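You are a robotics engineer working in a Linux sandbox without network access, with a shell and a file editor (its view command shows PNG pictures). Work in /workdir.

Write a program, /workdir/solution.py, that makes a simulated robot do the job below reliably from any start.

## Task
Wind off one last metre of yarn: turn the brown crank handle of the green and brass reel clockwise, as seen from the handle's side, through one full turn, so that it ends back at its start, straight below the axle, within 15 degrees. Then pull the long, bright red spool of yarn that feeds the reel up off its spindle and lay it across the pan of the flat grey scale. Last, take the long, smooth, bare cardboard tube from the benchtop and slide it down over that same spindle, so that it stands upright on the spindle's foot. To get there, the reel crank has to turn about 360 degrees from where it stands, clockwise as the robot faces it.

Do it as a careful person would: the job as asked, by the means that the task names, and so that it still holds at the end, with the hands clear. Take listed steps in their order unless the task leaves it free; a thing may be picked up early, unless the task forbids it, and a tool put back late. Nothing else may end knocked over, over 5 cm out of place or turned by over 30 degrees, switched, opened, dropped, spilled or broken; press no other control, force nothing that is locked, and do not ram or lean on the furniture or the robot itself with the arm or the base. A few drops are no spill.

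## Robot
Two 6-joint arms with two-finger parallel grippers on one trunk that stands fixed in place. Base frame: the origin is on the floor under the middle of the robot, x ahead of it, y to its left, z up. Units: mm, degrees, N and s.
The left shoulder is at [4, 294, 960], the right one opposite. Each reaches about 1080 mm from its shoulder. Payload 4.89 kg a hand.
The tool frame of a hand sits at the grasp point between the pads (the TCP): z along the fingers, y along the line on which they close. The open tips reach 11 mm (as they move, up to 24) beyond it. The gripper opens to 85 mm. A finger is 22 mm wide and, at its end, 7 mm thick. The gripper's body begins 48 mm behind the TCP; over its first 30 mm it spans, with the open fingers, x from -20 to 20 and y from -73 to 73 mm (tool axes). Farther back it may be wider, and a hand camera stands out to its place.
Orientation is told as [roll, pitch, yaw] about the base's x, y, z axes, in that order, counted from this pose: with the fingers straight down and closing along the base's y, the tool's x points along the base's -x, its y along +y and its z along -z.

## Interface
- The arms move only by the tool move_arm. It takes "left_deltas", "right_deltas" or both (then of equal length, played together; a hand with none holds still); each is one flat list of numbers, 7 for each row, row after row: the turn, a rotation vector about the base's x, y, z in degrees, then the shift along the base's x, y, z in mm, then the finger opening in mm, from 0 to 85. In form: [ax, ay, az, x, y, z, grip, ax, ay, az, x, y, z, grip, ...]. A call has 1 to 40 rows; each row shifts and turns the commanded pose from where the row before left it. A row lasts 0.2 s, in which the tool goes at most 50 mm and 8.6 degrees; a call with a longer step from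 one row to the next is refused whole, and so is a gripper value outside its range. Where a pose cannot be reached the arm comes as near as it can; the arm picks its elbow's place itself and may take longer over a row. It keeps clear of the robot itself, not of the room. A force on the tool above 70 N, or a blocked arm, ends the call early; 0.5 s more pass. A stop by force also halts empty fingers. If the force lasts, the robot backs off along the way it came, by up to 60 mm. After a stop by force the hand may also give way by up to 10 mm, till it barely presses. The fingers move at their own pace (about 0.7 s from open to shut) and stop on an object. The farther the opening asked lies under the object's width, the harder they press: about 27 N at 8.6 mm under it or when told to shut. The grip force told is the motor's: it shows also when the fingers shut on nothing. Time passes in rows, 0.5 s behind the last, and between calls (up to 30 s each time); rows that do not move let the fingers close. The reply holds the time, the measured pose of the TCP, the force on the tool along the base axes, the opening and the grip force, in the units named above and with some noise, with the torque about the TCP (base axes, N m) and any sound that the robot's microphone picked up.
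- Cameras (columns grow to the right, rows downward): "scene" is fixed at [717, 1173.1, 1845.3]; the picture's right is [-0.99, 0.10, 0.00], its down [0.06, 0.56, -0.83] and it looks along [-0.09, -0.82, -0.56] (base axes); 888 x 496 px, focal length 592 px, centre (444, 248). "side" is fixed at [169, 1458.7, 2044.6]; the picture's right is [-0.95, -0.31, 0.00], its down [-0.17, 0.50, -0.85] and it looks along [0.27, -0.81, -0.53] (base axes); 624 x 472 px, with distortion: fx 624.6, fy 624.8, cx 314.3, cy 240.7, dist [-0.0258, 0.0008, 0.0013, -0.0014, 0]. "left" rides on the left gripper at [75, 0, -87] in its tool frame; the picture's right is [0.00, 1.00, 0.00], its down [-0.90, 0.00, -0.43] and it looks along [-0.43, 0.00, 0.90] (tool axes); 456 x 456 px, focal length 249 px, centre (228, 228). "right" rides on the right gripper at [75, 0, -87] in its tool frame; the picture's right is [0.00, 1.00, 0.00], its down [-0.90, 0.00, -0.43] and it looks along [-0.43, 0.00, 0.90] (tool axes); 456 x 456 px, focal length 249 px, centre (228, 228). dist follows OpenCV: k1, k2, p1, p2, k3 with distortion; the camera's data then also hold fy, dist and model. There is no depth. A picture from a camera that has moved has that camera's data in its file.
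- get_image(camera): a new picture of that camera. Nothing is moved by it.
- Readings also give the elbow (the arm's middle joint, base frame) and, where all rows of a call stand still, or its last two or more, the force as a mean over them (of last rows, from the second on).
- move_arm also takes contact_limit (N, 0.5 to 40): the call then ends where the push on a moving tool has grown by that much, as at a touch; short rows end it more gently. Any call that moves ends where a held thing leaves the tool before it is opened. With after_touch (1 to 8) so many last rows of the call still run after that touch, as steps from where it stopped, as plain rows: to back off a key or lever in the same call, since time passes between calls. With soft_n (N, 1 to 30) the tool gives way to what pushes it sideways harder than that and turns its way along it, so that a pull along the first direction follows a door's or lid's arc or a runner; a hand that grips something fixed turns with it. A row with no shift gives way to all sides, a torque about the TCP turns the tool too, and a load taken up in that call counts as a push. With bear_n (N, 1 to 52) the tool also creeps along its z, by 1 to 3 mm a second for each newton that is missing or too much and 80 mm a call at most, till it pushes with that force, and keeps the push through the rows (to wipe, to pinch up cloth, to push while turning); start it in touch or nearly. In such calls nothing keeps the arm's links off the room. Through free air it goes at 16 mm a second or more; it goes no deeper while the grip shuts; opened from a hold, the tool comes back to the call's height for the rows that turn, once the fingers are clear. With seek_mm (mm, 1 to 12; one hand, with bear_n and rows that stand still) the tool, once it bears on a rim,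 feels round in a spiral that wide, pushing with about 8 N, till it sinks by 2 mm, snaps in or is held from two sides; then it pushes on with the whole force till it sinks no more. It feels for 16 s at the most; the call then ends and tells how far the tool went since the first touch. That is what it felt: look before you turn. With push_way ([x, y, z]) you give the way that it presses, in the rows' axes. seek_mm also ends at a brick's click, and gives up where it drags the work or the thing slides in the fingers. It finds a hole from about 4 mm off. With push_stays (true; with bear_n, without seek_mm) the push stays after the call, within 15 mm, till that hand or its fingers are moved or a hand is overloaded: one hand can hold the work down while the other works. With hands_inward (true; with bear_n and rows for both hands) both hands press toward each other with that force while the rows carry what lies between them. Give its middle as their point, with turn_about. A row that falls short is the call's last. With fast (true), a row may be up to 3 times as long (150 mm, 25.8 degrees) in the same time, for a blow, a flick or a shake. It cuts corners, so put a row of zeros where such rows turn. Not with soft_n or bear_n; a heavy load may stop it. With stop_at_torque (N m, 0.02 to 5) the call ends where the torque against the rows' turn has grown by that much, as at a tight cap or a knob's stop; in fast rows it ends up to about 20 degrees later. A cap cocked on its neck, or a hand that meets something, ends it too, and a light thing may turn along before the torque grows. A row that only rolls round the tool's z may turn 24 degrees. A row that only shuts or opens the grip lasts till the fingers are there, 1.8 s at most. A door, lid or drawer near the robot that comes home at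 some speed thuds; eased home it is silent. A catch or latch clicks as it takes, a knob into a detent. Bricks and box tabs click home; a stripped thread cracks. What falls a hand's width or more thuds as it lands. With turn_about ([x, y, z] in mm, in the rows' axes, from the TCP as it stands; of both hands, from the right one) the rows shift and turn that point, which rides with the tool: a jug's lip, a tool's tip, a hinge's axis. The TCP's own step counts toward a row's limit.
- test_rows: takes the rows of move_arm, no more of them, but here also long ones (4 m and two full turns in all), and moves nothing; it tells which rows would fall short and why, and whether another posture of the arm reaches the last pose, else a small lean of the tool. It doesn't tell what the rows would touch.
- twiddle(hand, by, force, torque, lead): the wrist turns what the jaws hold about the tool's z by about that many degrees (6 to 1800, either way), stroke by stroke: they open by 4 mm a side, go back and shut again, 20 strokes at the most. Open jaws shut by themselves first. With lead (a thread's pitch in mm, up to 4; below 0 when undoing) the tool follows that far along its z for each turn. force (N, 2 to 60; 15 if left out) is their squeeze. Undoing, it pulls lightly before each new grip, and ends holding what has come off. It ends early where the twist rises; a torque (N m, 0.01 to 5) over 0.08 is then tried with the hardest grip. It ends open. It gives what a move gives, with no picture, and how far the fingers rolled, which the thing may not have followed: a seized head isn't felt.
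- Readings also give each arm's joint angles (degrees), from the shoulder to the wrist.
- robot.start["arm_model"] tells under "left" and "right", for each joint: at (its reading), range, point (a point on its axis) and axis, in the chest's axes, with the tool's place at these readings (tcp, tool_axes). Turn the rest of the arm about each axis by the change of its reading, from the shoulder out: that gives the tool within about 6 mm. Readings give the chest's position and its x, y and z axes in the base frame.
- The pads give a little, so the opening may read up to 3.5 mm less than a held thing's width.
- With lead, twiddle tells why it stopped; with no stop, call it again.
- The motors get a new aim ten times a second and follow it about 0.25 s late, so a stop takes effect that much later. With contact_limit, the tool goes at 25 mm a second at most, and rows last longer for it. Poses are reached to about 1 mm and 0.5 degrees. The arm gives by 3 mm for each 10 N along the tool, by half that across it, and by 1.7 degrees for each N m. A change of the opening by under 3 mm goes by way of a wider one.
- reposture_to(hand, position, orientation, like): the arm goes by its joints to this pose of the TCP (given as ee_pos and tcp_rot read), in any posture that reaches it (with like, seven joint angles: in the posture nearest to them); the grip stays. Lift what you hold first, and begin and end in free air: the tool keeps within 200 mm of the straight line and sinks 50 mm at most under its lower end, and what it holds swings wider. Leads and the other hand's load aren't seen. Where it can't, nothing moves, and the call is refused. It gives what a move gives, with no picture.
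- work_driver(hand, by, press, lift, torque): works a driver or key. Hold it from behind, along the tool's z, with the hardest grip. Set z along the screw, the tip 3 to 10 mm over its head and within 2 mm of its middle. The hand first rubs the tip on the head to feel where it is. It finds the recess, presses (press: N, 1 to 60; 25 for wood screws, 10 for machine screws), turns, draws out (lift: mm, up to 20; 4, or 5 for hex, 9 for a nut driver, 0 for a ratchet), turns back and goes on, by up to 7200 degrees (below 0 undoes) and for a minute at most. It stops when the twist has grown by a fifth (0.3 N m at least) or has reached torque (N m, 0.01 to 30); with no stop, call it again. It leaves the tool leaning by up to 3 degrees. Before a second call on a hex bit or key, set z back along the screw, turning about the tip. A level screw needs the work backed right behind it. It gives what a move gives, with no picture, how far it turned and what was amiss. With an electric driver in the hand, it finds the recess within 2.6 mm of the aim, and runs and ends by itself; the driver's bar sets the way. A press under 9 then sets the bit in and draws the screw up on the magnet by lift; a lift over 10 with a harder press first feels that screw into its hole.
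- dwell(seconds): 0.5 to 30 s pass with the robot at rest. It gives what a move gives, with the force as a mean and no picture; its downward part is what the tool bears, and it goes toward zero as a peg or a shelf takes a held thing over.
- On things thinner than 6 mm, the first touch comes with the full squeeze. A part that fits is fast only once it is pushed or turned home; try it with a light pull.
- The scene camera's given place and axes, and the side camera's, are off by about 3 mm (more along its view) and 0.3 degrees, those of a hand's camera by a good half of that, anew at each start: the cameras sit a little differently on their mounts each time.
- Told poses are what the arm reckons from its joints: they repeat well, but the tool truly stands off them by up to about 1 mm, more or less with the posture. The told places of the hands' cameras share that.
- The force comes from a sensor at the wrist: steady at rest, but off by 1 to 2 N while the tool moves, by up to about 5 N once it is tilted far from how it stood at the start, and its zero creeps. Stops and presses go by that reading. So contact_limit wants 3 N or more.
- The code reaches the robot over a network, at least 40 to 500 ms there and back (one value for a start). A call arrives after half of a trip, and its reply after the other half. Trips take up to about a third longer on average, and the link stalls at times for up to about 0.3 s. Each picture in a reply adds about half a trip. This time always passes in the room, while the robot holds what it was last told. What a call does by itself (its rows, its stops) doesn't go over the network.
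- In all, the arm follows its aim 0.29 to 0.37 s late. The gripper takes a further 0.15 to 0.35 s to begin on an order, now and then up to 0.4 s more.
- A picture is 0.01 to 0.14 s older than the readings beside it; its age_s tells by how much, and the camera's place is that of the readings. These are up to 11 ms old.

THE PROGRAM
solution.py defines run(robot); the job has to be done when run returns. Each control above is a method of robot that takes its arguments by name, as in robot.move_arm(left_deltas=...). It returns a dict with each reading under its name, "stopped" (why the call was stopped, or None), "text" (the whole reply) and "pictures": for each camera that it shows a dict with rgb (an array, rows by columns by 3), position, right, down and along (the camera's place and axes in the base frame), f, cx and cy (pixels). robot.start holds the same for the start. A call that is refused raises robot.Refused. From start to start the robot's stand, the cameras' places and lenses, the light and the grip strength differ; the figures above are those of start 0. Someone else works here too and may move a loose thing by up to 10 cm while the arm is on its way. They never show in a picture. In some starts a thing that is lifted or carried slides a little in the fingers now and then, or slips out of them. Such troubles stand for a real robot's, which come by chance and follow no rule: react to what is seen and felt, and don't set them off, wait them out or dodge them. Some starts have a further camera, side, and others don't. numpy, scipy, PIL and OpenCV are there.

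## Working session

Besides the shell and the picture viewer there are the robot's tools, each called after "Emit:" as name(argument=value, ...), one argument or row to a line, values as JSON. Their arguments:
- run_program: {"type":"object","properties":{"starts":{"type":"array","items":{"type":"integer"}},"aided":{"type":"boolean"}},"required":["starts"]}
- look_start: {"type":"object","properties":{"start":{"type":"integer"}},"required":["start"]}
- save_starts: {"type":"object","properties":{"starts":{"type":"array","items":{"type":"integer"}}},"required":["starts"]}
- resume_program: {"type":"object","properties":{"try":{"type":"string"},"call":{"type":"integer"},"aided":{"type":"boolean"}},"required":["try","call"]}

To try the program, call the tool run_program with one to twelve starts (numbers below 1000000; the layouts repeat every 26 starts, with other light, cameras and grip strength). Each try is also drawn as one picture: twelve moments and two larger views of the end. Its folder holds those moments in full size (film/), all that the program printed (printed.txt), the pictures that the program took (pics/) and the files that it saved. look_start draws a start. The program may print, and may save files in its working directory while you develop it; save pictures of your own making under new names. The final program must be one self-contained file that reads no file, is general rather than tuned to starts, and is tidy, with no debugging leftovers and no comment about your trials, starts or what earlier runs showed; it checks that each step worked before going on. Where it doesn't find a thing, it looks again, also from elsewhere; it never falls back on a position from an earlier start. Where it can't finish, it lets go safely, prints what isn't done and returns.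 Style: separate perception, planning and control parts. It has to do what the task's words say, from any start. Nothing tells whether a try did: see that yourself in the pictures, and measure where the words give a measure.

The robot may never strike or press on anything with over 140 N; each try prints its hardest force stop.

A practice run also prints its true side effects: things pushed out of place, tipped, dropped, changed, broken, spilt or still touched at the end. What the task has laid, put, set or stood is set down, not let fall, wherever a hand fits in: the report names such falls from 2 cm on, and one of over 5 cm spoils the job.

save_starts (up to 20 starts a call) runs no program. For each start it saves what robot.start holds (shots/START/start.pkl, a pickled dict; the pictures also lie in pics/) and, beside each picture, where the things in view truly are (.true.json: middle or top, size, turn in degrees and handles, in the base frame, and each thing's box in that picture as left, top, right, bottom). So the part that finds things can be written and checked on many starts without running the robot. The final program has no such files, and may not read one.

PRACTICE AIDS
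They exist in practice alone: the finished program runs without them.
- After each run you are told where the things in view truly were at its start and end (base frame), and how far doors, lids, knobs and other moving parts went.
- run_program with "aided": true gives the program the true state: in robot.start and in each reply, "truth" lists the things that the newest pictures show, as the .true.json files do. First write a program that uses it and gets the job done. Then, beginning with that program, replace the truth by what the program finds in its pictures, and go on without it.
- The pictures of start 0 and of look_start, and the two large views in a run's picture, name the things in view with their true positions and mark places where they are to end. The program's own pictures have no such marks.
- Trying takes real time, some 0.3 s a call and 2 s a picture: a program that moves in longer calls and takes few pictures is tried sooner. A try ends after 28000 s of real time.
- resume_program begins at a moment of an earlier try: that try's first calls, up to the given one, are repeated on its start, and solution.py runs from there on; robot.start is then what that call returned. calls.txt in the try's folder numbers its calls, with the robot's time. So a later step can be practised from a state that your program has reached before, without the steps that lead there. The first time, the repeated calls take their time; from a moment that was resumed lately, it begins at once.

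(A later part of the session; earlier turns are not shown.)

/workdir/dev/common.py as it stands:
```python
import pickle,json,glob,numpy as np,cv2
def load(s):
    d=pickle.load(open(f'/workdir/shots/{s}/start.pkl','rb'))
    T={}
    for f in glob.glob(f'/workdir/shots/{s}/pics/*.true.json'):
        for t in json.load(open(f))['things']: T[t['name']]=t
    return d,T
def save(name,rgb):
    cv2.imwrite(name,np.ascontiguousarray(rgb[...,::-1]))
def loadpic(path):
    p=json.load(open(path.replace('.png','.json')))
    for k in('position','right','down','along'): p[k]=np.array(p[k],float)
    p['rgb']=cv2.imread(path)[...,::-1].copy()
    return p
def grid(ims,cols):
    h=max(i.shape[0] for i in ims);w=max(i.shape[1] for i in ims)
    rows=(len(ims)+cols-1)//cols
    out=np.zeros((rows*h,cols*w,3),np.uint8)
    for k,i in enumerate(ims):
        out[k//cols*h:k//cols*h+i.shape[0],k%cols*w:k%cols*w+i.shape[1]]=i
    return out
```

View /workdir/dev/a.png

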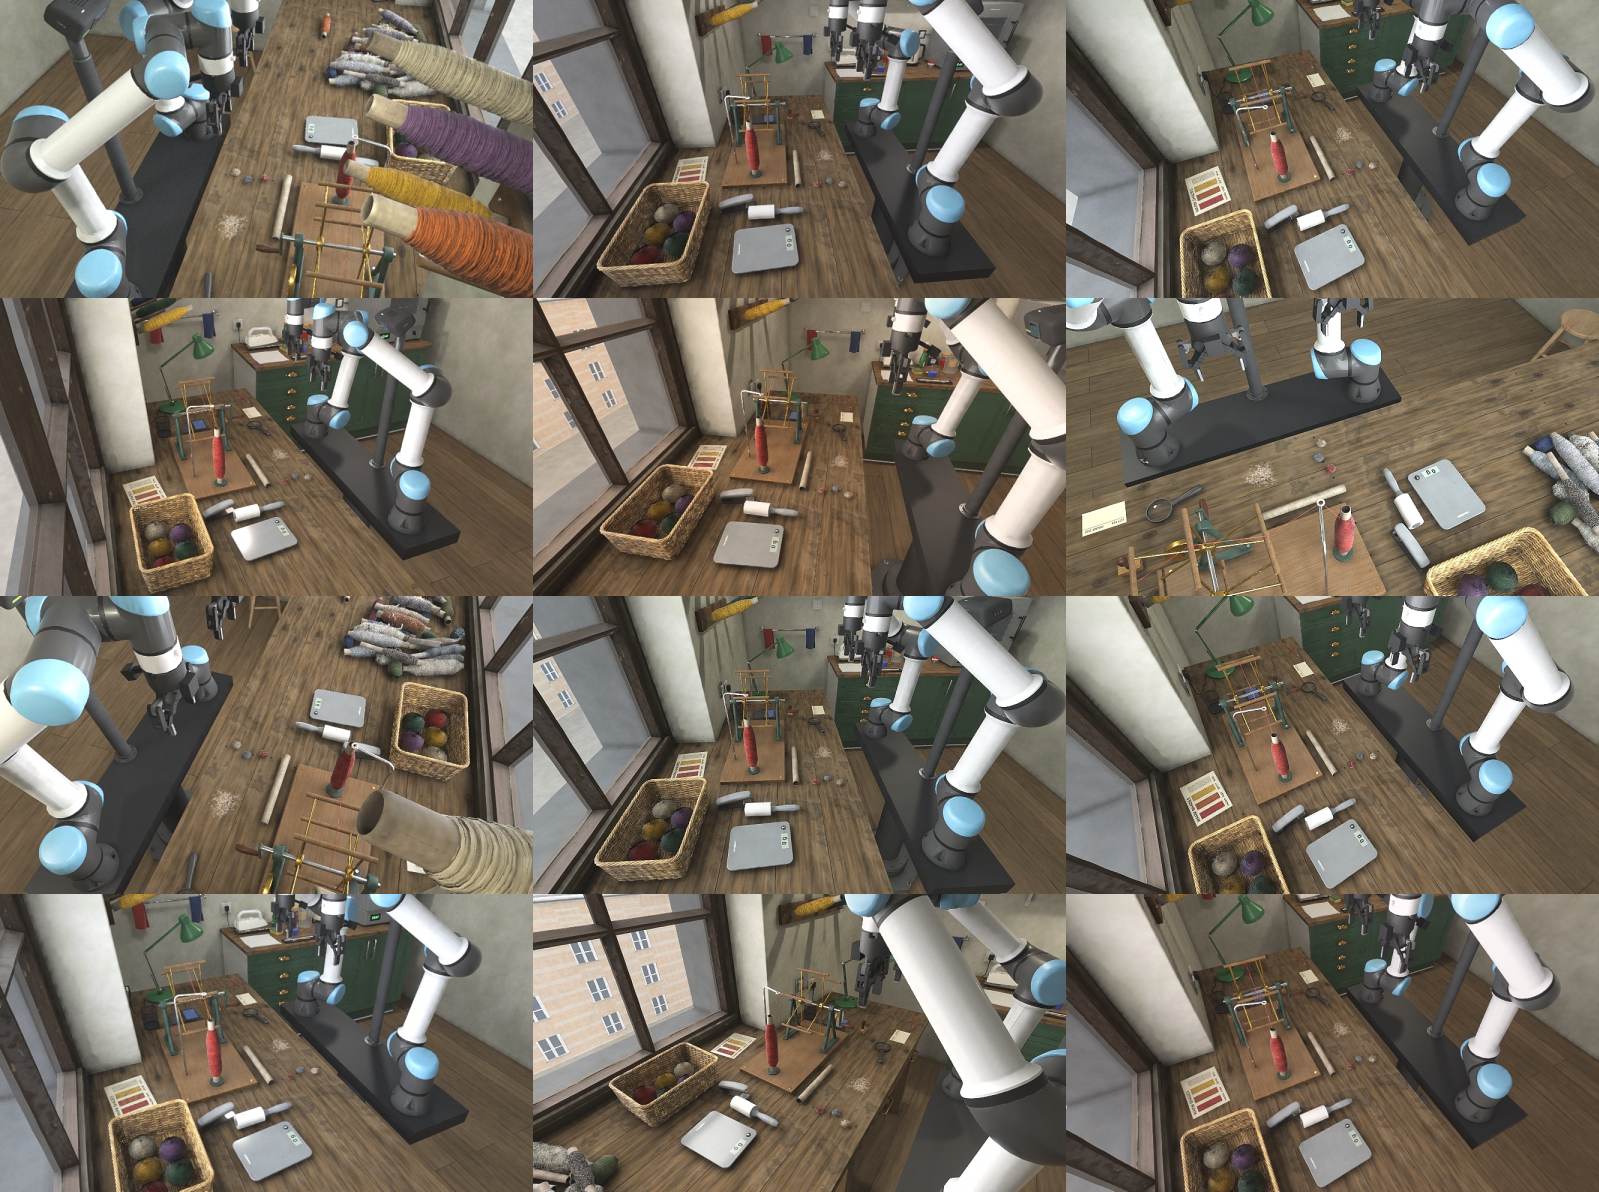

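```bash
cd /workdir; cat > dev/kin.py <<'E'
import numpy as np,pickle
from scipy.spatial.transform import Rotation as Rot
from scipy.optimize import least_squares
R0=np.diag([-1.,1,-1])
M=pickle.load(open('/workdir/shots/0/start.pkl','rb'))['arm_model']
def rpy(r,p,y): return Rot.from_euler('xyz',[r,p,y],degrees=True).as_matrix()@R0
def fk(h,q,full=False):
    m=M[h];R=np.eye(3);t=np.zeros(3);pts=[]
    for i in range(7):
        a=np.array(m['axis'][i]);p=np.array(m['point'][i])
        pts.append(R@p+t+[0,0,960])
        if not a.any(): continue
        r=Rot.from_rotvec(a/np.linalg.norm(a)*np.radians(q[i]-m['at'][i])).as_matrix()
        t=t+R@(p-r@p);R=R@r
    P=R@np.array(m['tcp'])+t+[0,0,960]; RR=R@np.array(m['tool_axes']).T
    return (P,RR,pts) if full else (P,RR)
def ik(h,P,R,q0):
    m=M[h];rg=np.array(m['range']);idx=[0,1,3,4,5,6]
    def f(x):
        q=np.zeros(7);q[idx]=x;p,r=fk(h,q)
        return np.r_[p-P,200*Rot.from_matrix(r@R.T).as_rotvec()]
    s=least_squares(f,np.clip(np.array(q0,float)[idx],rg[idx,0]+.01,rg[idx,1]-.01),bounds=(rg[idx,0],rg[idx,1]))
    q=np.zeros(7);q[idx]=s.x
    return q,np.linalg.norm(s.fun)
def path(h,q,poses,n=8,verbose=True):
    for P,R in poses:
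        p0,r0=fk(h,q);w=Rot.from_matrix(R@r0.T).as_rotvec();worst=0
        for k in range(1,n+1):
            q,e=ik(h,p0+(np.array(P)-p0)*k/n,Rot.from_rotvec(w*k/n).as_matrix()@r0,q);worst=max(worst,e)
        pts=fk(h,q,True)[2]
        if verbose: print(np.round(P),'q',np.round(q),'err %.1f'%worst,'elbow',np.round(pts[3]),'w1',np.round(pts[4]),'w2',np.round(pts[5]),'w3',np.round(pts[6]))
    return q
E
cd dev; python3 -c "
from kin import *
for X,Y in [(700,60),(850,-40),(750,-40)]:
    print('crank',X,Y)
    q=path('right',M['right']['at'],[([X-300,Y-330,1200],rpy(0,-60,0)),([X-300,Y-330,1017],rpy(0,-90,0)),([X-205,Y-330,1017],rpy(0,-90,0)),([X-205,Y-262,1085],rpy(0,-90,0)),([X-205,Y-330,1153],rpy(0,-90,0)),([X-205,Y-398,1085],rpy(0,-90,0))])
    print('cop')
    q=path('left',M['left']['at'],[([X-200,Y,1200],rpy(0,-60,0)),([X-100,Y,1020],rpy(0,-90,0)),([X,Y,1020],rpy(0,-90,0)),([X,Y,1280],rpy(0,-90,0)),([X-42,Y+391,1100],rpy(0,0,0)),([X-42,Y+391,894],rpy(0,0,0))])
"
```

```text
crank 700 60
[ 400 -270 1200] q [  7. -44.   0. 138. 155.  96.   3.] err 0.0 elbow [-233. -447. 1267.] w1 [ 155. -402. 1235.] w2 [ 140. -276. 1235.] w3 [ 277. -270. 1271.]
[ 400 -270 1017] q [ 15.  27.   0. 162. 273. 107.   2.] err 24.6 elbow [ 244. -363. 1339.] w1 [ 187. -378.  951.] w2 [ 154. -256.  951.] w3 [ 263. -257. 1041.]
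[ 495 -270 1017] q [  5.  33.   0. 151. 273.  96.   0.] err 4.9 elbow [ 292. -392. 1315.] w1 [ 264. -394.  924.] w2 [ 252. -268.  924.] w3 [ 354. -268. 1022.]
[ 495 -202 1085] q [ 21.  20.   0. 143. 253. 111.   0.] err 0.0 elbow [ 192. -362. 1360.] w1 [ 299. -320.  985.] w2 [ 253. -202.  985.] w3 [ 353. -202. 1085.]
[ 495 -270 1153] q [  5.  -1.   0. 148. 238.  95.   0.] err 0.0 elbow [  55. -413. 1385.] w1 [ 263. -397. 1053.] w2 [ 253. -270. 1053.] w3 [ 353. -270. 1153.]
[ 495 -338 1085] q [-17.  14.   0. 157. 261.  73.   0.] err 0.0 elbow [ 160. -443. 1373.] w1 [ 216. -460.  985.] w2 [ 253. -338.  985.] w3 [ 353. -338. 1085.]
cop
[ 500   60 1200] q [ 39.  -2.   0. 114. 165. 123.  22.] err 0.0 elbow [  41.  426. 1385.] w1 [ 324.  196. 1241.] w2 [ 244.   98. 1241.] w3 [ 377.   60. 1271.]
[ 600   60 1020] q [ 34.  42.   0. 113. 245. 124.   0.] err 0.0 elbow [ 292.  256. 1276.] w1 [428. 166. 920.] w2 [358.  60. 920.] w3 [ 458.   60. 1020.]
[ 700   60 1020] q [ 28.  47.   0. 101. 238. 118.   0.] err 0.0 elbow [ 331.  270. 1251.] w1 [517. 172. 920.] w2 [458.  60. 920.] w3 [ 558.   60. 1020.]
[ 700   60 1280] q [ 28.  23.   0.  93. 206. 118.   0.] err 0.0 elbow [ 205.  336. 1351.] w1 [ 517.  172. 1180.] w2 [ 458.   60. 1180.] w3 [ 558.   60. 1280.]
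[ 658  451 1100] q [-16.  13.   0.  82.  95.  90. -16.] err 0.0 elbow [ 151.  439. 1375.] w1 [ 527.  546. 1342.] w2 [ 562.  424. 1342.] w3 [ 658.  451. 1242.]
[658 451 894] q [-16.  22.   0. 102. 124.  90. -16.] err 0.0 elbow [ 214.  457. 1354.] w1 [ 527.  546. 1136.] w2 [ 562.  424. 1136.] w3 [ 658.  451. 1036.]
crank 850 -40
[ 550 -370 1200] q [-18. -25.   0. 131. 165.  75.  -9.] err 0.0 elbow [-106. -359. 1347.] w1 [ 252. -475. 1236.] w2 [ 291. -354. 1236.] w3 [ 427. -370. 1271.]
[ 550 -370 1017] q [-20.  34.   0. 149. 273.  70.  -0.] err 2.2 elbow [ 286. -497. 1311.] w1 [ 263. -488.  920.] w2 [ 308. -369.  920.] w3 [ 409. -370. 1019.]
[ 645 -370 1017] q [-14.  36.   0. 134. 260.  76.   0.] err 0.0 elbow [ 305. -476. 1303.] w1 [ 371. -493.  917.] w2 [ 403. -370.  917.] w3 [ 503. -370. 1017.]
[ 645 -302 1085] q [ -3.  25.   0. 131. 247.  87.   0.] err 0.0 elbow [ 241. -422. 1345.] w1 [ 397. -429.  985.] w2 [ 403. -302.  985.] w3 [ 503. -302. 1085.]
[ 645 -370 1153] q [-14.  13.   0. 132. 235.  76.   0.] err 0.0 elbow [ 154. -437. 1374.] w1 [ 371. -493. 1053.] w2 [ 403. -370. 1053.] w3 [ 503. -370. 1153.]
[ 645 -438 1085] q [-26.  24.   0. 135. 248.  64.  -0.] err 0.0 elbow [ 217. -489. 1349.] w1 [ 347. -552.  985.] w2 [ 403. -438.  985.] w3 [ 503. -438. 1085.]
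cop
[ 650  -40 1200] q [ 37.  21.   0.  87. 161. 122.  21.] err 0.0 elbow [ 174.  324. 1358.] w1 [ 471.   97. 1240.] w2 [ 394.   -4. 1240.] w3 [ 527.  -40. 1271.]
[ 750  -40 1020] q [ 34.  56.   0.  79. 225. 124.   0.] err 0.0 elbow [ 349.  219. 1198.] w1 [578.  66. 920.] w2 [508. -40. 920.] w3 [ 608.  -40. 1020.]
[ 850  -40 1020] q [ 29.  64.   0.  61. 215. 119.   0.] err 0.0 elbow [ 390.  227. 1146.] w1 [670.  71. 920.] w2 [608. -40. 920.] w3 [ 708.  -40. 1020.]
[ 850  -40 1280] q [ 29.  48.   0.  51. 189. 119.   0.] err 0.0 elbow [ 332.  260. 1244.] w1 [ 670.   71. 1180.] w2 [ 608.  -40. 1180.] w3 [ 708.  -40. 1280.]
[ 808  351 1100] q [-5. 36.  0. 49. 85. 90. -5.] err 0.0 elbow [ 309.  435. 1304.] w1 [ 697.  469. 1342.] w2 [ 708.  342. 1342.] w3 [ 808.  351. 1242.]
[808 351 894] q [ -5.  40.   0.  72. 112.  90.  -5.] err 0.0 elbow [ 335.  437. 1283.] w1 [ 697.  469. 1136.] w2 [ 708.  342. 1136.] w3 [ 808.  351. 1036.]
crank 750 -40
[ 450 -370 1200] q [-30. -48.   0. 139. 147.  64. -16.] err 0.0 elbow [-210. -255. 1243.] w1 [ 129. -452. 1238.] w2 [ 192. -342. 1238.] w3 [ 327. -370. 1271.]
[ 450 -370 1017] q [-23.  25.   0. 164. 273.  71.  -2.] err 36.4 elbow [ 231. -483. 1344.] w1 [ 172. -459.  957.] w2 [ 221. -342.  957.] w3 [ 330. -352. 1046.]
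[ 545 -370 1017] q [-21.  34.   0. 150. 273.  69.  -0.] err 3.7 elbow [ 283. -497. 1314.] w1 [ 257. -488.  922.] w2 [ 303. -369.  922.] w3 [ 404. -370. 1021.]
[ 545 -302 1085] q [ -4.  18.   0. 147. 255.  86.   0.] err 0.0 elbow [ 193. -422. 1364.] w1 [ 294. -429.  985.] w2 [ 303. -302.  985.] w3 [ 403. -302. 1085.]
[ 545 -370 1153] q [-21.   0.   0. 148. 238.  69.   0.] err 0.0 elbow [  63. -414. 1385.] w1 [ 257. -489. 1053.] w2 [ 303. -370. 1053.] w3 [ 403. -370. 1153.]
[ 545 -438 1085] q [-38.  16.   0. 151. 258.  52.  -0.] err 0.0 elbow [ 159. -487. 1368.] w1 [ 226. -539.  985.] w2 [ 303. -438.  985.] w3 [ 403. -438. 1085.]
cop
[ 550  -40 1200] q [ 44.  12.   0.  97. 161. 127.  26.] err 0.0 elbow [ 120.  352. 1375.] w1 [ 384.   95. 1243.] w2 [ 295.    4. 1243.] w3 [ 427.  -40. 1271.]
[ 650  -40 1020] q [ 39.  50.   0.  93. 233. 129.   0.] err 0.0 elbow [ 307.  208. 1233.] w1 [489.  58. 920.] w2 [408. -40. 920.] w3 [ 508.  -40. 1020.]
[ 750  -40 1020] q [ 34.  56.   0.  79. 225. 124.   0.] err 0.0 elbow [ 349.  219. 1198.] w1 [578.  66. 920.] w2 [508. -40. 920.] w3 [ 608.  -40. 1020.]
[ 750  -40 1280] q [ 34.  37.   0.  71. 198. 124.   0.] err 0.0 elbow [ 268.  273. 1300.] w1 [ 578.   66. 1180.] w2 [ 508.  -40. 1180.] w3 [ 608.  -40. 1280.]
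[ 708  351 1100] q [-6. 20.  0. 72. 92. 90. -6.] err 0.0 elbow [ 206.  428. 1359.] w1 [ 596.  467. 1342.] w2 [ 609.  341. 1342.] w3 [ 708.  351. 1242.]
[708 351 894] q [ -6.  28.   0.  92. 121.  90.  -6.] err 0.0 elbow [ 260.  433. 1335.] w1 [ 596.  467. 1136.] w2 [ 609.  341. 1136.] w3 [ 708.  351. 1036.]
```

```bash
cd /workdir; cat > dev/lib0.py <<'E'
import numpy as np
from scipy.spatial.transform import Rotation as Rot
R0=np.diag([-1.,1,-1])
def rpy(r,p,y): return Rot.from_euler('xyz',[r,p,y],degrees=True).as_matrix()@R0
class Arm:
    def __init__(s,robot,h):
        s.r=robot;s.h=h;s.last=robot.start;s.grip=85 if s.last[h+'_finger_gap']>80 else 0
    @property
    def p(s): return np.array(s.last[s.h+'_ee_pos'],float)
    @property
    def R(s): return rpy(*s.last[s.h+'_tcp_rot'])
    def rows(s,rows,**k):
        for i in range(0,len(rows),40):
            s.last=s.r.move_arm(**{s.h+'_deltas':[float(x) for r in rows[i:i+40] for x in r]},**k)
            l=s.last;h=s.h
            print(h,'t',l['clock'],l[h+'_ee_pos'],l[h+'_tcp_rot'],'F',l[h+'_ft_force'],'T',l[h+'_ft_torque'],'gap',l[h+'_finger_gap'],l[h+'_grasp_force'],'q',l[h+'_joint angles'],l['stopped'],list(l['pictures']))
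            if l['stopped']: break
        return s.last
    def go(s,P=None,R=None,grip=None,step=40,**k):
        if grip is not None: s.grip=grip
        d=np.zeros(3) if P is None else np.array(P,float)-s.p
        w=np.zeros(3) if R is None else np.degrees(Rot.from_matrix(R@s.R.T).as_rotvec())
        n=int(max(1,np.ceil(np.linalg.norm(d)/step),np.ceil(np.linalg.norm(w)/8)))
        return s.rows([[*(w/n),*(d/n),s.grip]]*n,**k)
    def pic(s): return s.r.get_image(camera=s.h)['pictures'][s.h]
E
cat dev/lib0.py > solution.py; cat >> solution.py <<'E'
def run(robot):
    T={t['name']:t for t in robot.start['truth']}
    X,Y,_=T['threaded madder yarn cop']['centre']
    L=Arm(robot,'left');Rr=Arm(robot,'right')
    r=Rr.go([X-330,Y-330,1250],rpy(0,-45,0));print(r['text']);Rr.pic()
    Rr.go([X-330,Y-330,1120],rpy(0,-90,0));Rr.pic()
    Rr.go([X-280,Y-330,1040],rpy(0,-90,0));Rr.pic()
    Rr.go([X-300,Y-330,1250],rpy(0,-20,0));Rr.pic()
    Rr.go([X-200,Y-330,1250],rpy(0,0,0));Rr.pic()
    Rr.go([X-400,Y-400,1350],rpy(0,0,0))
    L.go([X-200,Y,1330],rpy(0,-45,0));L.pic()
    L.go([X-200,Y,1200],rpy(0,-90,0));L.pic()
    L.go([X-120,Y,1120],rpy(0,-90,0));L.pic()
    L.go([X-150,Y,1350],rpy(0,-20,0));L.pic()
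    L.go([X+20,Y,1350],rpy(0,0,0));L.pic()
    L.go([X+50,Y+390,1250],rpy(0,0,0));L.pic()
    L.go([X,Y+390,1080],rpy(0,0,0));L.pic()
    L.go([X-150,Y+200,1080],rpy(0,0,0));
    L.go([X-180,Y-50,1000],rpy(0,0,0));L.pic()
E
```

```text
(no output)
```

```bash
cd /workdir; cat dev/lib0.py > solution.py; cat >> solution.py <<'E'
def run(robot):
    T={t['name']:t for t in robot.start['truth']}
    X,Y,_=T['threaded madder yarn cop']['centre']
    L=Arm(robot,'left');Rr=Arm(robot,'right')
    r=Rr.go([X-330,Y-330,1250],rpy(0,-45,0));print(r['text']);Rr.pic()
    Rr.go([X-300,Y-330,1120],rpy(0,-60,0));Rr.pic()
    Rr.go([X-260,Y-330,1050],rpy(0,-60,0));Rr.pic()
    Rr.go([X-260,Y-330,1250],rpy(0,-20,0));Rr.pic()
    Rr.go([X-220,Y-330,1150],rpy(0,0,0));Rr.pic()
    Rr.go([X-400,Y-400,1350],rpy(0,0,0))
    L.go([X-200,Y,1330],rpy(0,-45,0));L.pic()
    L.go([X-200,Y,1250],rpy(0,-80,0));L.pic()
    L.go([X-120,Y,1120],rpy(0,-70,0));L.pic()
    L.go([X-150,Y,1350],rpy(0,-20,0));L.pic()
    L.go([X+20,Y,1350],rpy(0,0,0));L.pic()
    L.go([X+50,Y+390,1250],rpy(0,0,0));L.pic()
    L.go([X,Y+390,1080],rpy(0,0,0));L.pic()
    L.go([X-150,Y+200,1080],rpy(0,0,0));
    L.go([X-180,Y-50,1000],rpy(0,0,0));L.pic()
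E
```

```text
(no output)
```

Emit:
run_program(
  starts=[4],
  aided=true,
)

```text
start 4: the program ran to its end; ended at 36 s after 28 calls; force stops 0; side effects: none; picture: runs/003_start4/film.png
truly, at the start (base frame, mm): reel crank middle [727.0, -370.0, 1079.0], turned to 0.0 degrees (shut 0.0, open 360.0); threaded madder yarn cop middle [750.0, -40.0, 1018.0], turned -90.0 degrees; yarn scale pan top [708.0, 351.0, 868.0], turned -86.0 degrees; empty paper tube middle [550.0, -90.0, 864.0], turned 90.0 degrees; wrap reel middle [750.0, -255.0, 1045.0], turned -90.0 degrees
truly, at the end (base frame, mm): reel crank middle [727.0, -370.0, 1079.0], turned to 0.0 degrees (shut 0.0, open 360.0); threaded madder yarn cop middle [750.0, -40.0, 1018.0], turned -90.0 degrees; yarn scale pan top [708.0, 351.0, 868.0], turned -86.0 degrees; empty paper tube middle [550.0, -90.0, 864.0], turned 90.0 degrees; wrap reel middle [750.0, -255.0, 1045.0], turned -90.0 degrees; wad of wool waste middle [460.0, 35.0, 857.0], turned -90.0 degrees; wad of wool waste middle [400.0, 15.0, 857.0], turned -40.0 degrees; wad of wool waste middle [345.0, 45.0, 857.0], turned 10.0 degrees; lint roller middle [652.0, 201.0, 876.0], turned 0.0 degrees; lint roller drum middle [708.0, 201.0, 876.0], turned to -0.0 degrees (shut 0.0, open 360.0); left bench drawer middle [480.0, -255.0, 707.0], slid to 0.0 (shut 0.0, open 330.0); stapler arm middle [811.0, 150.0, 891.0], turned to -0.0 degrees (shut 0.0, open 9.0); stapler middle [810.0, 150.0, 866.0], turned 10.0 degrees; yarn scale tare button middle [608.0, 289.0, 869.0], slid to -0.0 (shut 0.0, open 2.0)
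truly, parts that move: reel crank turns from 0 (shut) to 360 (open) degrees: 0 at the start, 0 to 0 on the way, 0 at the end; metre pointer turns from 0 (shut) to 360 (open) degrees: 0 at the start, 0 to 0 on the way, 0 at the end; left bench drawer slides from 0 (shut) to 330 (open) mm: 0 at the start, 0 to 0 on the way, 0 at the end; stapler arm turns from 0 (shut) to 9 (open) degrees: -0 at the start, -0 to -0 on the way, -0 at the end; lint roller drum turns from 0 (shut) to 360 (open) degrees: -0 at the start, -0 to -0 on the way, -0 at the end; yarn scale tare button slides from 0 (shut) to 2 (open) mm: -0 at the start, -0 to -0 on the way, -0 at the end
, 121.4, 115.6, 70.1, -21.3]
right_elbow: [-209.1, -265.1, 1250.0]
right joints allow a turn about the tool's z of: [190.0, -150.0]
chest position: [0.1, 0.1, 960.0]
chest axes: [[1.0, 0.0, -0.0001], [0.0, 1.0, -0.0001], [0.0001, 0.0001, 1.0]]
right t 4.0 [449.9, -370.0, 1119.4] [-0.1, -60.2, -0.1] F [-0.4, -0.4, 3.3] T [-0.02, 0.39, 0.06] gap 85.2 0.0 q [-30.0, -45.6, 0.0, 150.6, 161.6, 64.5, -15.9] None []
right t 5.8 [490.1, -369.4, 1050.6] [-0.1, -60.1, -0.1] F [-1.0, -0.4, 3.5] T [0.0, 0.37, 0.06] gap 85.2 0.0 q [-23.2, -21.5, 0.0, 154.8, 191.3, 70.2, -12.0] None []
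right t 8.4 [490.2, -369.9, 1249.4] [0.5, -19.9, -0.3] F [0.0, -0.2, 0.7] T [0.02, 0.02, 0.01] gap 85.2 0.0 q [-14.5, -21.0, 0.0, 98.2, 96.4, 84.7, -13.4] None []
right t 10.3 [529.9, -370.3, 1150.7] [0.0, 0.1, 0.1] F [0.3, -0.1, -0.1] T [0.02, 0.04, 0.0] gap 85.2 0.1 q [-10.4, -5.1, 0.0, 93.7, 88.5, 90.0, -10.6] None []
right t 12.9 [350.5, -440.8, 1349.6] [0.0, -0.2, 0.1] F [0.3, -0.4, 0.0] T [0.06, 0.04, 0.0] gap 85.2 0.1 q [-31.6, -21.5, 0.0, 74.5, 53.2, 89.9, -31.7] None []
left t 15.1 [548.4, -39.3, 1330.5] [-0.1, -44.9, 0.1] F [-0.4, 0.6, 0.8] T [-0.03, 0.06, -0.03] gap 85.2 0.1 q [41.4, 10.2, 0.0, 70.5, 117.5, 117.8, 32.0] None []
left t 17.4 [551.3, -40.5, 1250.1] [-0.4, -80.2, 0.3] F [0.6, 1.3, 0.1] T [0.04, 0.07, -0.12] gap 85.2 0.0 q [46.4, 17.8, 0.0, 97.9, 191.6, 135.4, 10.2] None []
left t 19.4 [630.0, -39.9, 1120.2] [-0.2, -70.2, 0.4] F [0.4, 0.8, 1.0] T [0.03, 0.2, -0.05] gap 85.2 0.1 q [39.9, 27.4, 0.0, 97.8, 190.0, 127.3, 16.0] None []
left t 22.1 [599.7, -40.1, 1348.8] [0.3, -19.9, -0.2] F [-0.1, 0.4, 0.7] T [-0.03, 0.03, 0.02] gap 85.2 0.0 q [33.3, 30.6, 0.0, 24.8, 72.2, 101.0, 31.5] None []
left t 24.0 [621.8, -39.2, 1348.6] [0.0, -17.4, -0.3] F [-0.2, -0.3, 0.1] T [0.04, -0.02, 0.03] gap 85.2 0.1 q [31.6, 42.3, 0.0, 2.2, 59.5, 98.9, 30.2] None []
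left t 27.8 [790.5, 333.0, 1252.3] [-0.2, -1.1, -0.2] F [0.1, -0.5, 0.6] T [0.08, 0.01, 0.0] gap 85.2 0.0 q [-3.8, 46.9, 0.0, 5.0, 53.0, 89.7, -4.0] None []
left t 30.1 [749.6, 349.9, 1080.7] [-0.1, -0.1, 0.3] F [0.2, -0.5, 0.0] T [0.09, 0.04, 0.02] gap 85.2 0.0 q [-5.4, 26.2, 0.0, 66.5, 92.9, 89.9, -5.1] None []
left t 32.7 [599.7, 159.9, 1079.2] [0.4, 0.1, -0.2] F [-0.3, -0.1, 0.0] T [0.03, -0.04, 0.0] gap 85.2 0.0 q [13.0, 13.1, 0.0, 84.6, 97.5, 90.4, 12.8] None []
left t 35.2 [570.8, -90.4, 1000.5] [-0.2, 0.1, 0.3] F [-0.6, 0.2, 0.2] T [-0.03, -0.08, 0.02] gap 85.2 0.0 q [34.2, 32.0, 0.0, 69.5, 101.5, 89.7, 34.5] None []
```

```bash
cd /workdir; ls runs/003_start4 runs/003_start4/pics; head -12 runs/003_start4/printed.txt; cd dev; python3 -c "
from common import *
fs=sorted(glob.glob('../runs/003_start4/pics/*.png'))
fs=[f for f in fs if '/000_' not in f]
ims=[cv2.resize(loadpic(f)['rgb'][::-1,::-1],None,fx=1.4,fy=1.4,interpolation=cv2.INTER_CUBIC) for f in fs]
print(fs)
save('a.png',grid(ims[:6],3));save('b.png',grid(ims[6:],3))
"
```

```text
runs/003_start4:
calls.txt
film
film.png
pics
printed.txt
solution.py

runs/003_start4/pics:
000_left.json
000_left.png
000_right.json
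000_right.png
000_scene.json
000_scene.png
000_side.json
000_side.png
002_right.json
002_right.png
004_right.json
004_right.png
007_right.json
007_right.png
009_right.json
009_right.png
011_right.json
011_right.png
015_left.json
015_left.png
017_left.json
017_left.png
020_left.json
020_left.png
022_left.json
022_left.png
024_left.json
024_left.png
027_left.json
027_left.png
029_left.json
029_left.png
033_left.json
033_left.png
right t 2.0 [420.0, -369.8, 1250.2] [0.0, -44.9, 0.2] F [-0.2, -0.1, 2.1] T [-0.02, 0.19, 0.01] gap 85.2 0.1 q [-28.6, -47.0, 0.0, 121.4, 115.6, 70.1, -21.3] None []
clock: 2.0
left_ee_pos: [370.0, 117.6, 1366.7]
left_tcp_rot: [0.0, 0.0, 0.0]
left_ft_force: [-0.5, 0.0, 0.1]
left_ft_torque: [0.03, -0.07, 0.0]
left_finger_gap: 85.2
left_grasp_force: 0.1
left_joint angles: [26.3, -1.4, 0.0, 56.5, 55.2, 90.0, 26.2]
left_elbow: [48.1, 418.1, 1385.0]
right_ee_pos: [420.0, -369.8, 1250.2]
right_tcp_rot: [0.0, -44.9, 0.2]
['../runs/003_start4/pics/002_right.png', '../runs/003_start4/pics/004_right.png', '../runs/003_start4/pics/007_right.png', '../runs/003_start4/pics/009_right.png', '../runs/003_start4/pics/011_right.png', '../runs/003_start4/pics/015_left.png', '../runs/003_start4/pics/017_left.png', '../runs/003_start4/pics/020_left.png', '../runs/003_start4/pics/022_left.png', '../runs/003_start4/pics/024_left.png', '../runs/003_start4/pics/027_left.png', '../runs/003_start4/pics/029_left.png', '../runs/003_start4/pics/033_left.png']
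```

View /workdir/dev/a.png

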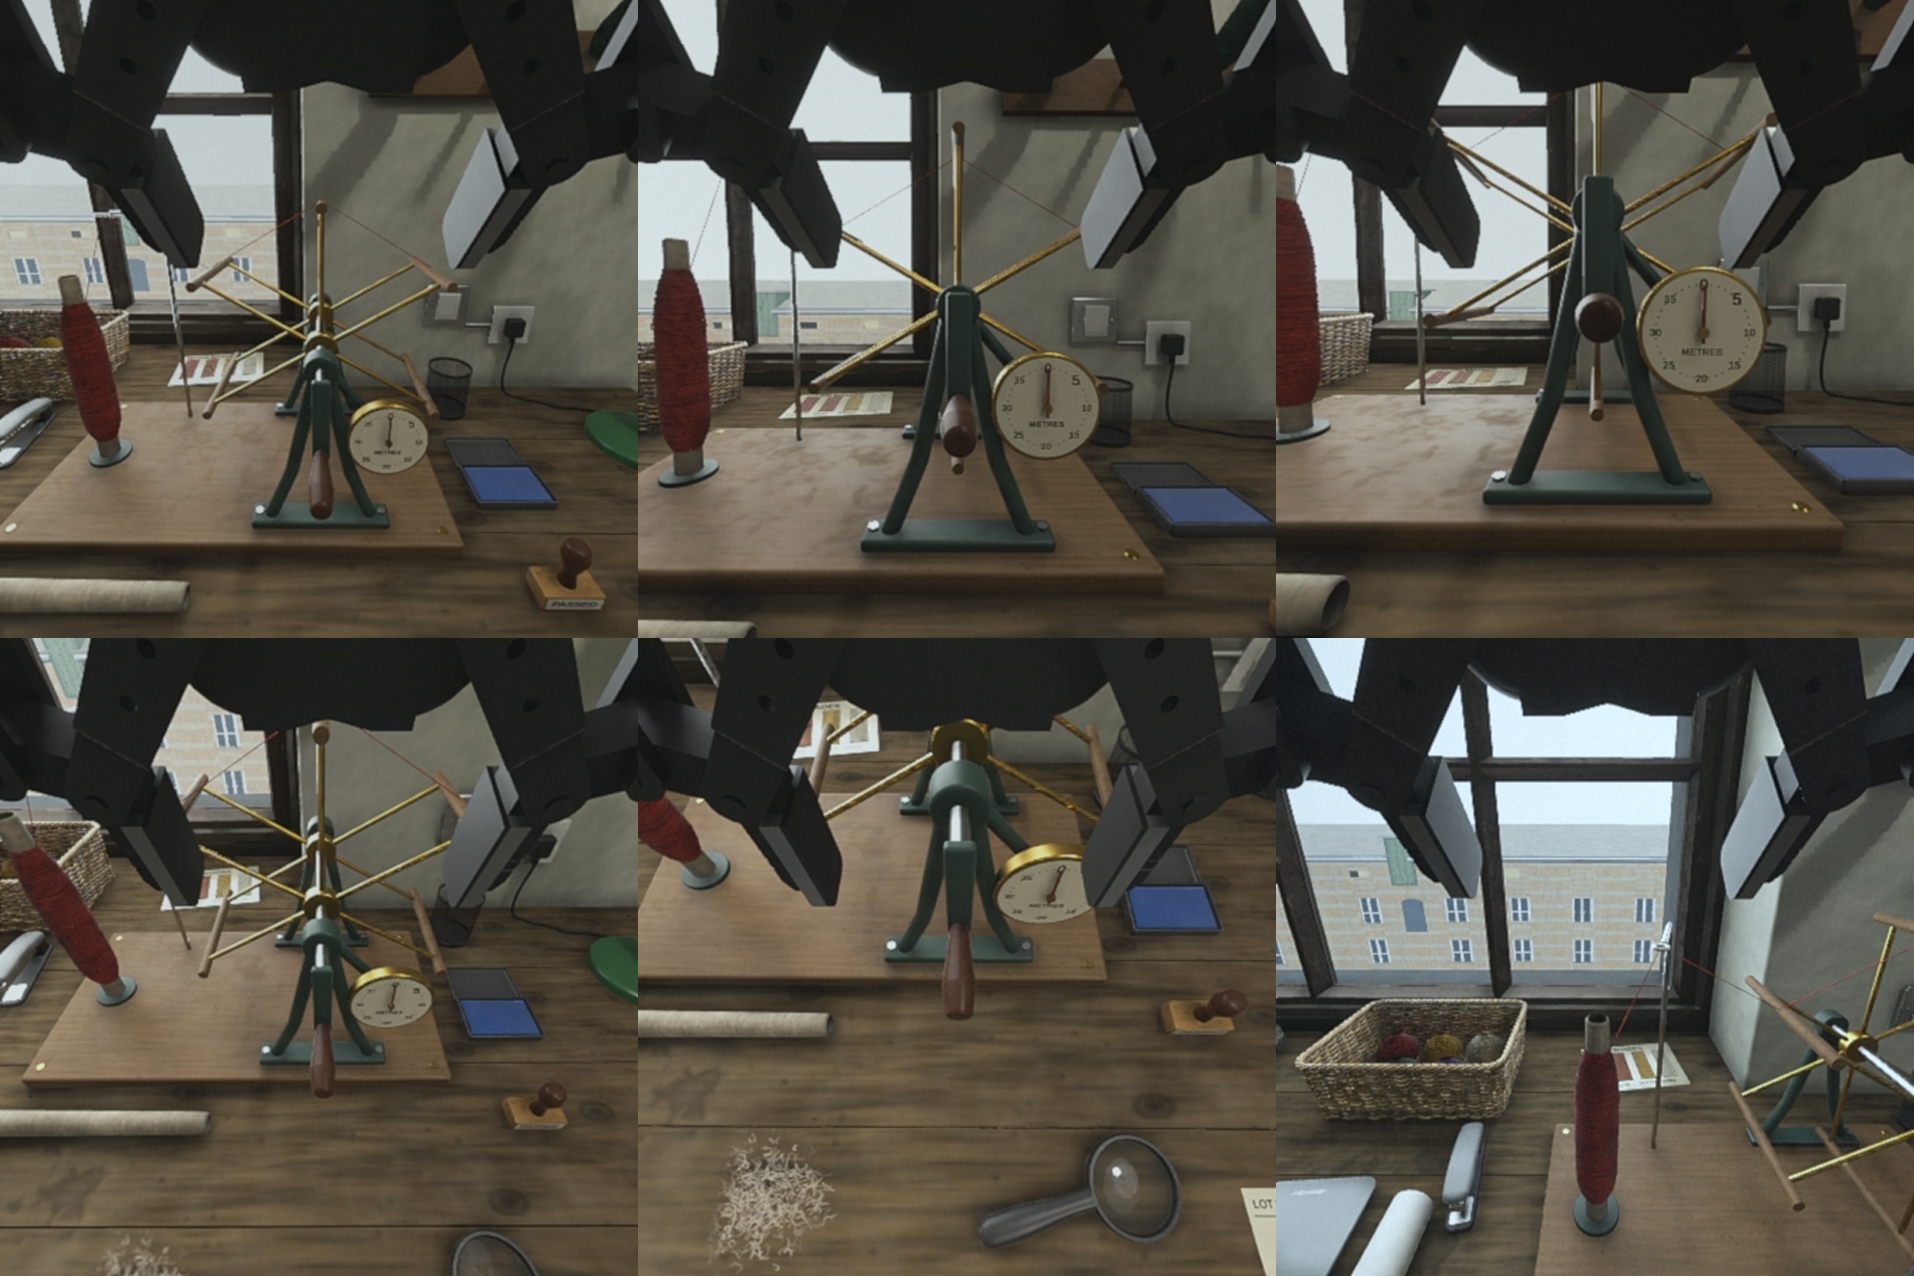

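View /workdir/dev/b.png

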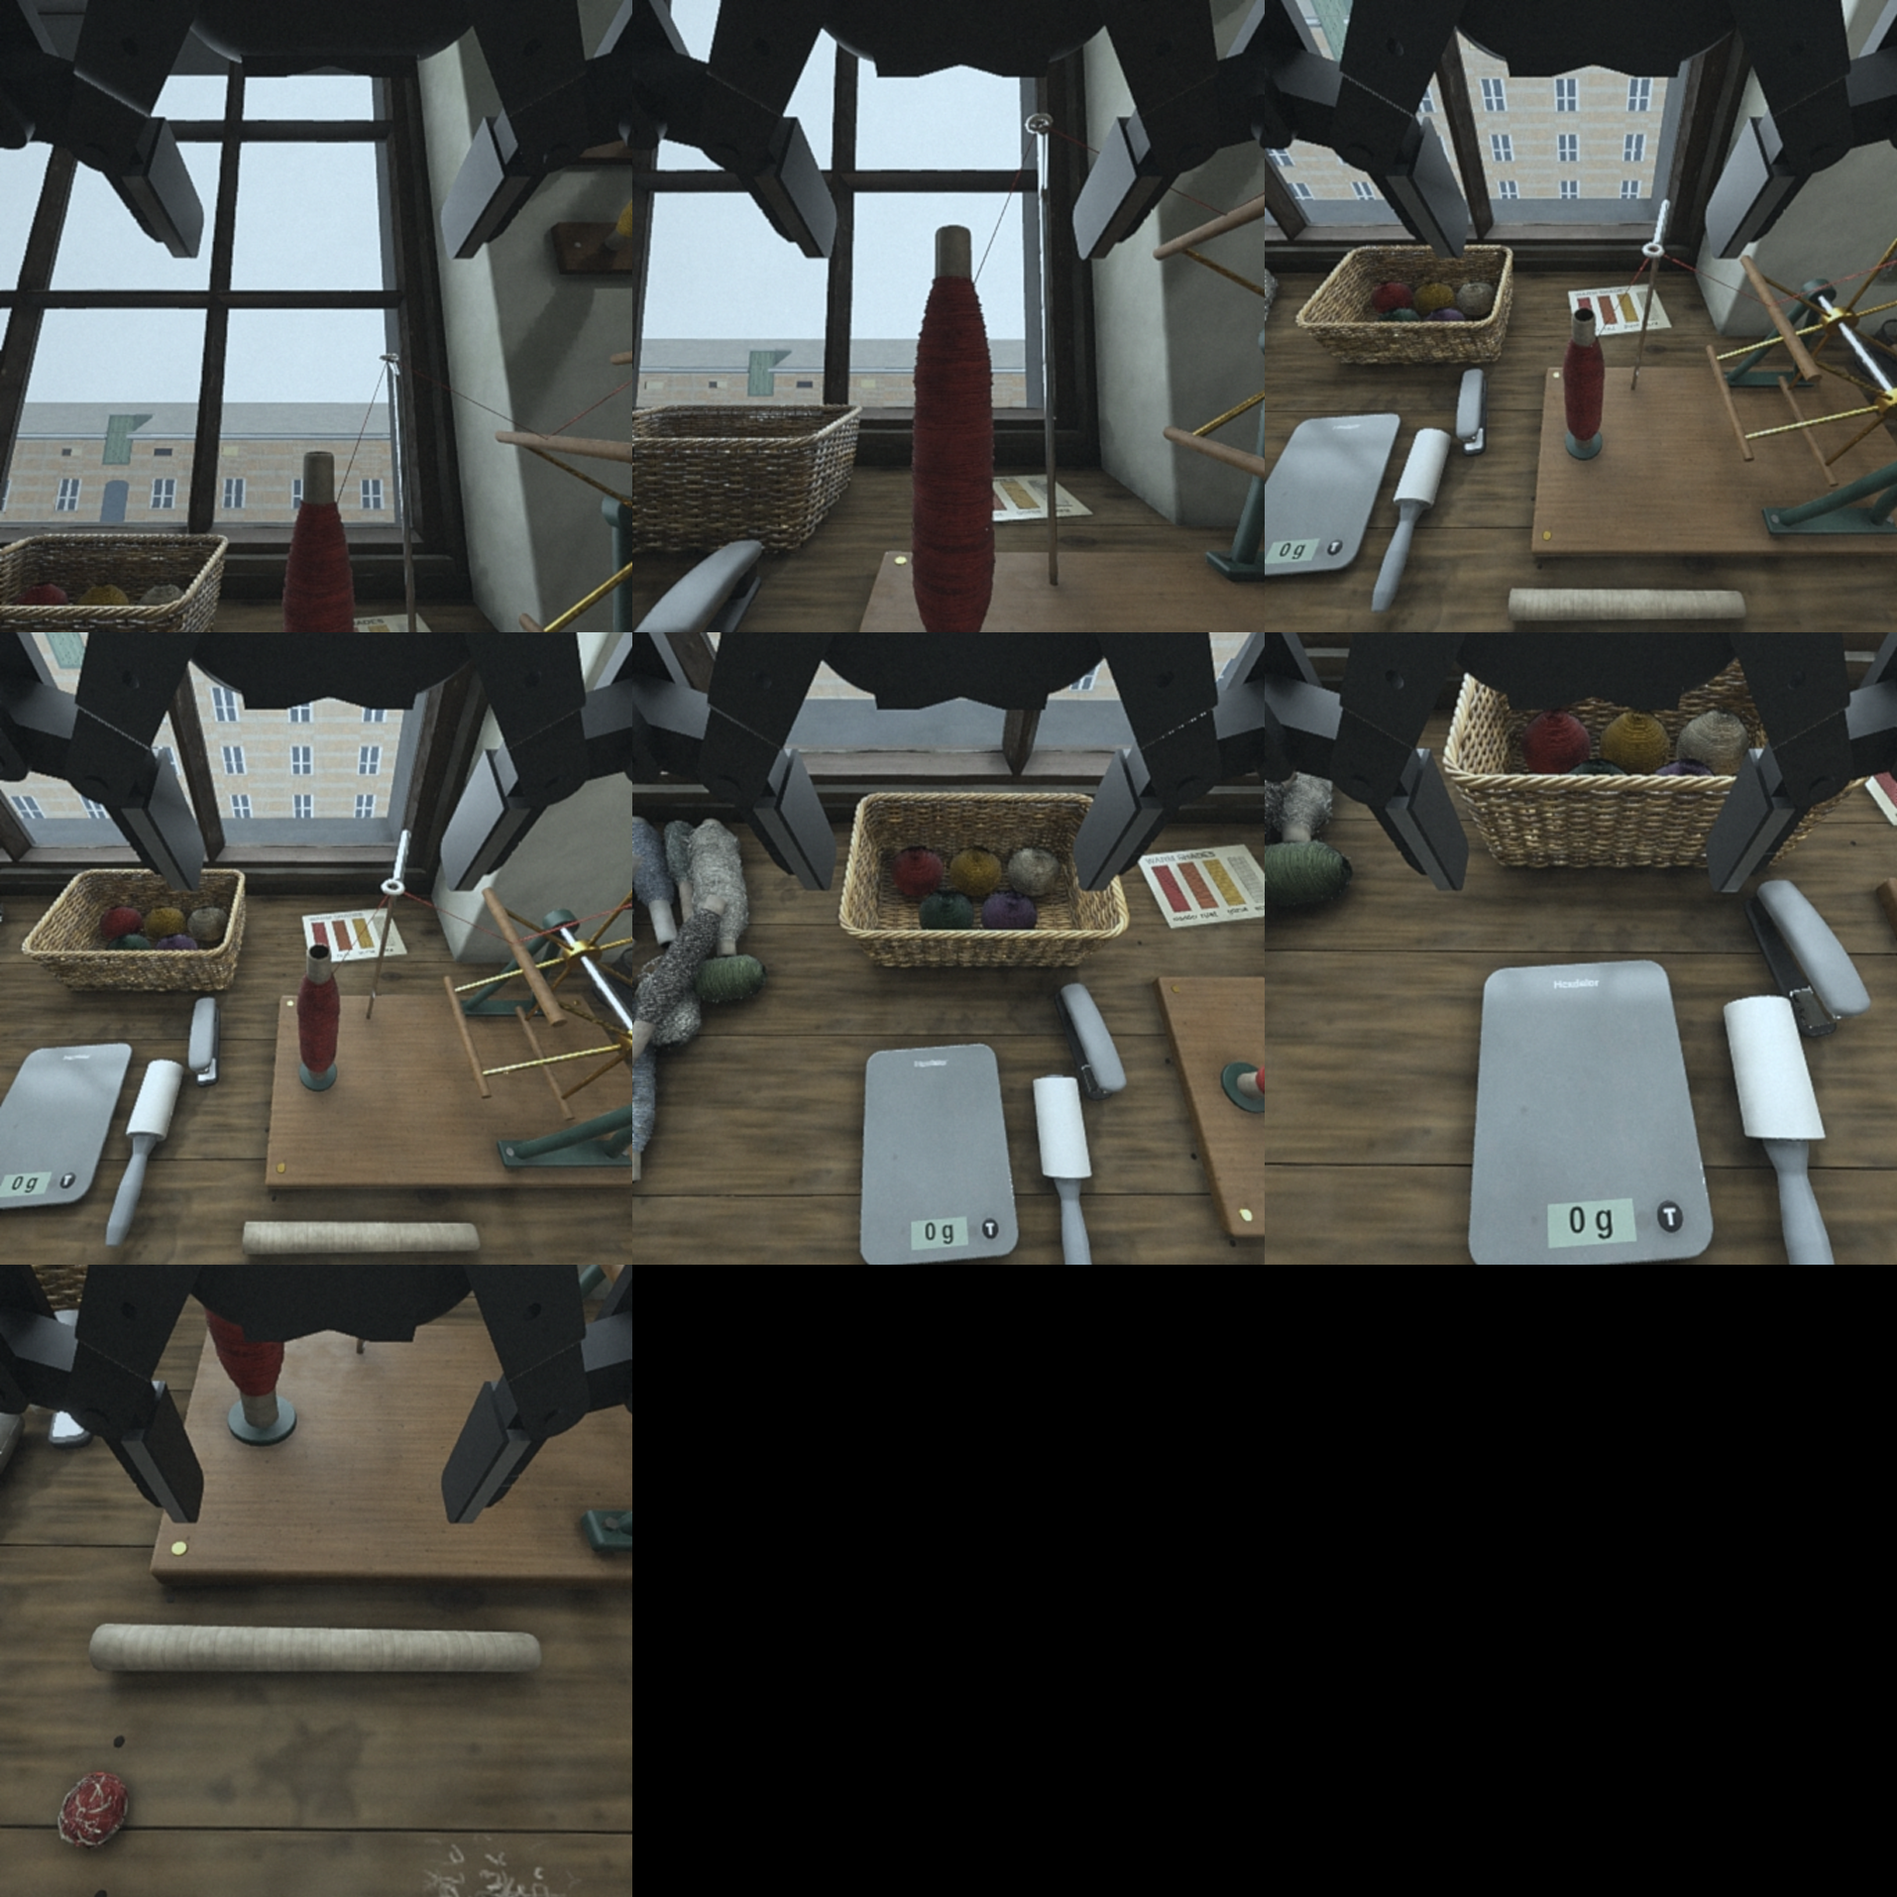

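```bash
cd /workdir/dev; cat >> common.py <<'E'
def ray(p,u,v):
    d=p['along']+p['right']*(u-p['cx'])/p['f']+p['down']*(v-p['cy'])/p['f']
    return d/np.linalg.norm(d)
def proj(p,P):
    d=np.asarray(P,float)-p['position']
    z=d@p['along']
    return np.stack([p['cx']+p['f']*(d@p['right'])/z,p['cy']+p['f']*(d@p['down'])/z],-1)
def tri(obs):
    A=np.zeros((3,3));b=np.zeros(3)
    for p,u,v in obs:
        d=ray(p,u,v);M=np.eye(3)-np.outer(d,d);A+=M;b+=M@p['position']
    return np.linalg.solve(A,b)
def hit(p,u,v,ax,val):
    d=ray(p,u,v);return p['position']+d*(val-p['position'][ax])/d[ax]
def ortho(p,O,U,V,nu,nv):
    uu,vv=np.meshgrid(np.arange(nu),np.arange(nv))
    P=np.array(O,float)+uu[...,None]*np.array(U,float)+vv[...,None]*np.array(V,float)
    q=proj(p,P).astype(np.float32)-0.5
    return cv2.remap(p['rgb'],q[...,0],q[...,1],cv2.INTER_CUBIC)
E
python3 -c "
from common import *
P={int(f.split('/')[-1][:3]):loadpic(f) for f in sorted(glob.glob('../runs/003_start4/pics/0*.png')) if '/000_' not in f}
W=638.4
def m(k,x,y):
    return (P[k],456-(x%638)/1.4,456-(y%638)/1.4)
np.set_printoptions(precision=1,suppress=True)
print('eye',tri([m(17,393,361),m(20,1048,124),m(22,1668,252),m(24,396,894)]))
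print('guide foot',tri([m(2,190,415),m(20,1063,589),m(22,1649,392),m(24,373,1026)]))
print('cop top',tri([m(17,321,458),m(2,69,277),m(22,1598,316),m(24,321,959)]))
print('handle tip',tri([m(2,321,508),m(4,960,441),m(7,1599,318),m(9,322,1090),m(11,959,1011)]))
print('dial',tri([m(2,389,441),m(4,1047,409),m(7,1703,331),m(9,393,998)]))
print('brass screw fl',tri([m(2,12,528),m(9,40,1067),m(22,1561,540),m(33,180,1562)]))
print('brass screw fr',tri([m(2,441,531),m(4,1129,554),m(7,1801,508),m(9,435,1067)]))
print('board corner fr',tri([m(2,461,545),m(4,1163,574),m(7,1841,527),m(9,450,1078)]))
print('bolt l',tri([m(2,261,509),m(4,873,526),m(7,1499,476),m(9,269,1047),m(11,892,945)]))
print('bolt r',tri([m(2,380,509),m(4,1042,526),m(7,1695,476),m(9,377,1047),m(11,1027,945)]))
print('basket',tri([m(27,880,972),m(22,1352,364),m(24,62,998)]), tri([m(27,850,935),m(22,1310,322),m(24,24,955)]))
a=ortho(P[33],[610,70,864],[0,-1/3,0],[-1/3,0,0],960,360)
b=ortho(P[27],[1000,560,868],[0,-1/2,0],[-1/2,0,0],960,900)
c=ortho(P[29],[1000,560,868],[0,-1/2,0],[-1/2,0,0],960,900)
d=ortho(P[11],[640,-320,1017],[0,-1/4,0],[-1/4,0,0],400,600)
e=ortho(P[20],[750,20,1180],[0,-1/3,0],[0,0,-1/3],400,900)
def tick(i,s):
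    for k in range(0,i.shape[0],s): i[k,:8]=255
    for k in range(0,i.shape[1],s): i[:8,k]=255
    return i
out=np.zeros((1260,1760,3),np.uint8);out[:360,:960]=tick(a,30);out[360:,:960]=tick(c//2+b//2,20);out[:600,960:1360]=tick(d,40);out[:900,1360:]=tick(e,30)
save('a.png',out)
"
```

```text
eye [ 751.8 -101.8 1237. ]
guide foot [ 850.1 -132.7  876.4]
cop top [ 753.8  -41.3 1158. ]
handle tip [ 521.4 -371.3 1018.3]
dial [ 632.6 -448.9  999.1]
brass screw fl [621.5   7.5 873.7]
brass screw fr [ 618.8 -519.   874.5]
board corner fr [ 605.2 -538.6  869.1]
bolt l [ 638.7 -296.3  886.8]
bolt r [ 639.2 -447.4  886.7]
basket [924.4 446.  863.8] [926.9 458.7 977.1]
```

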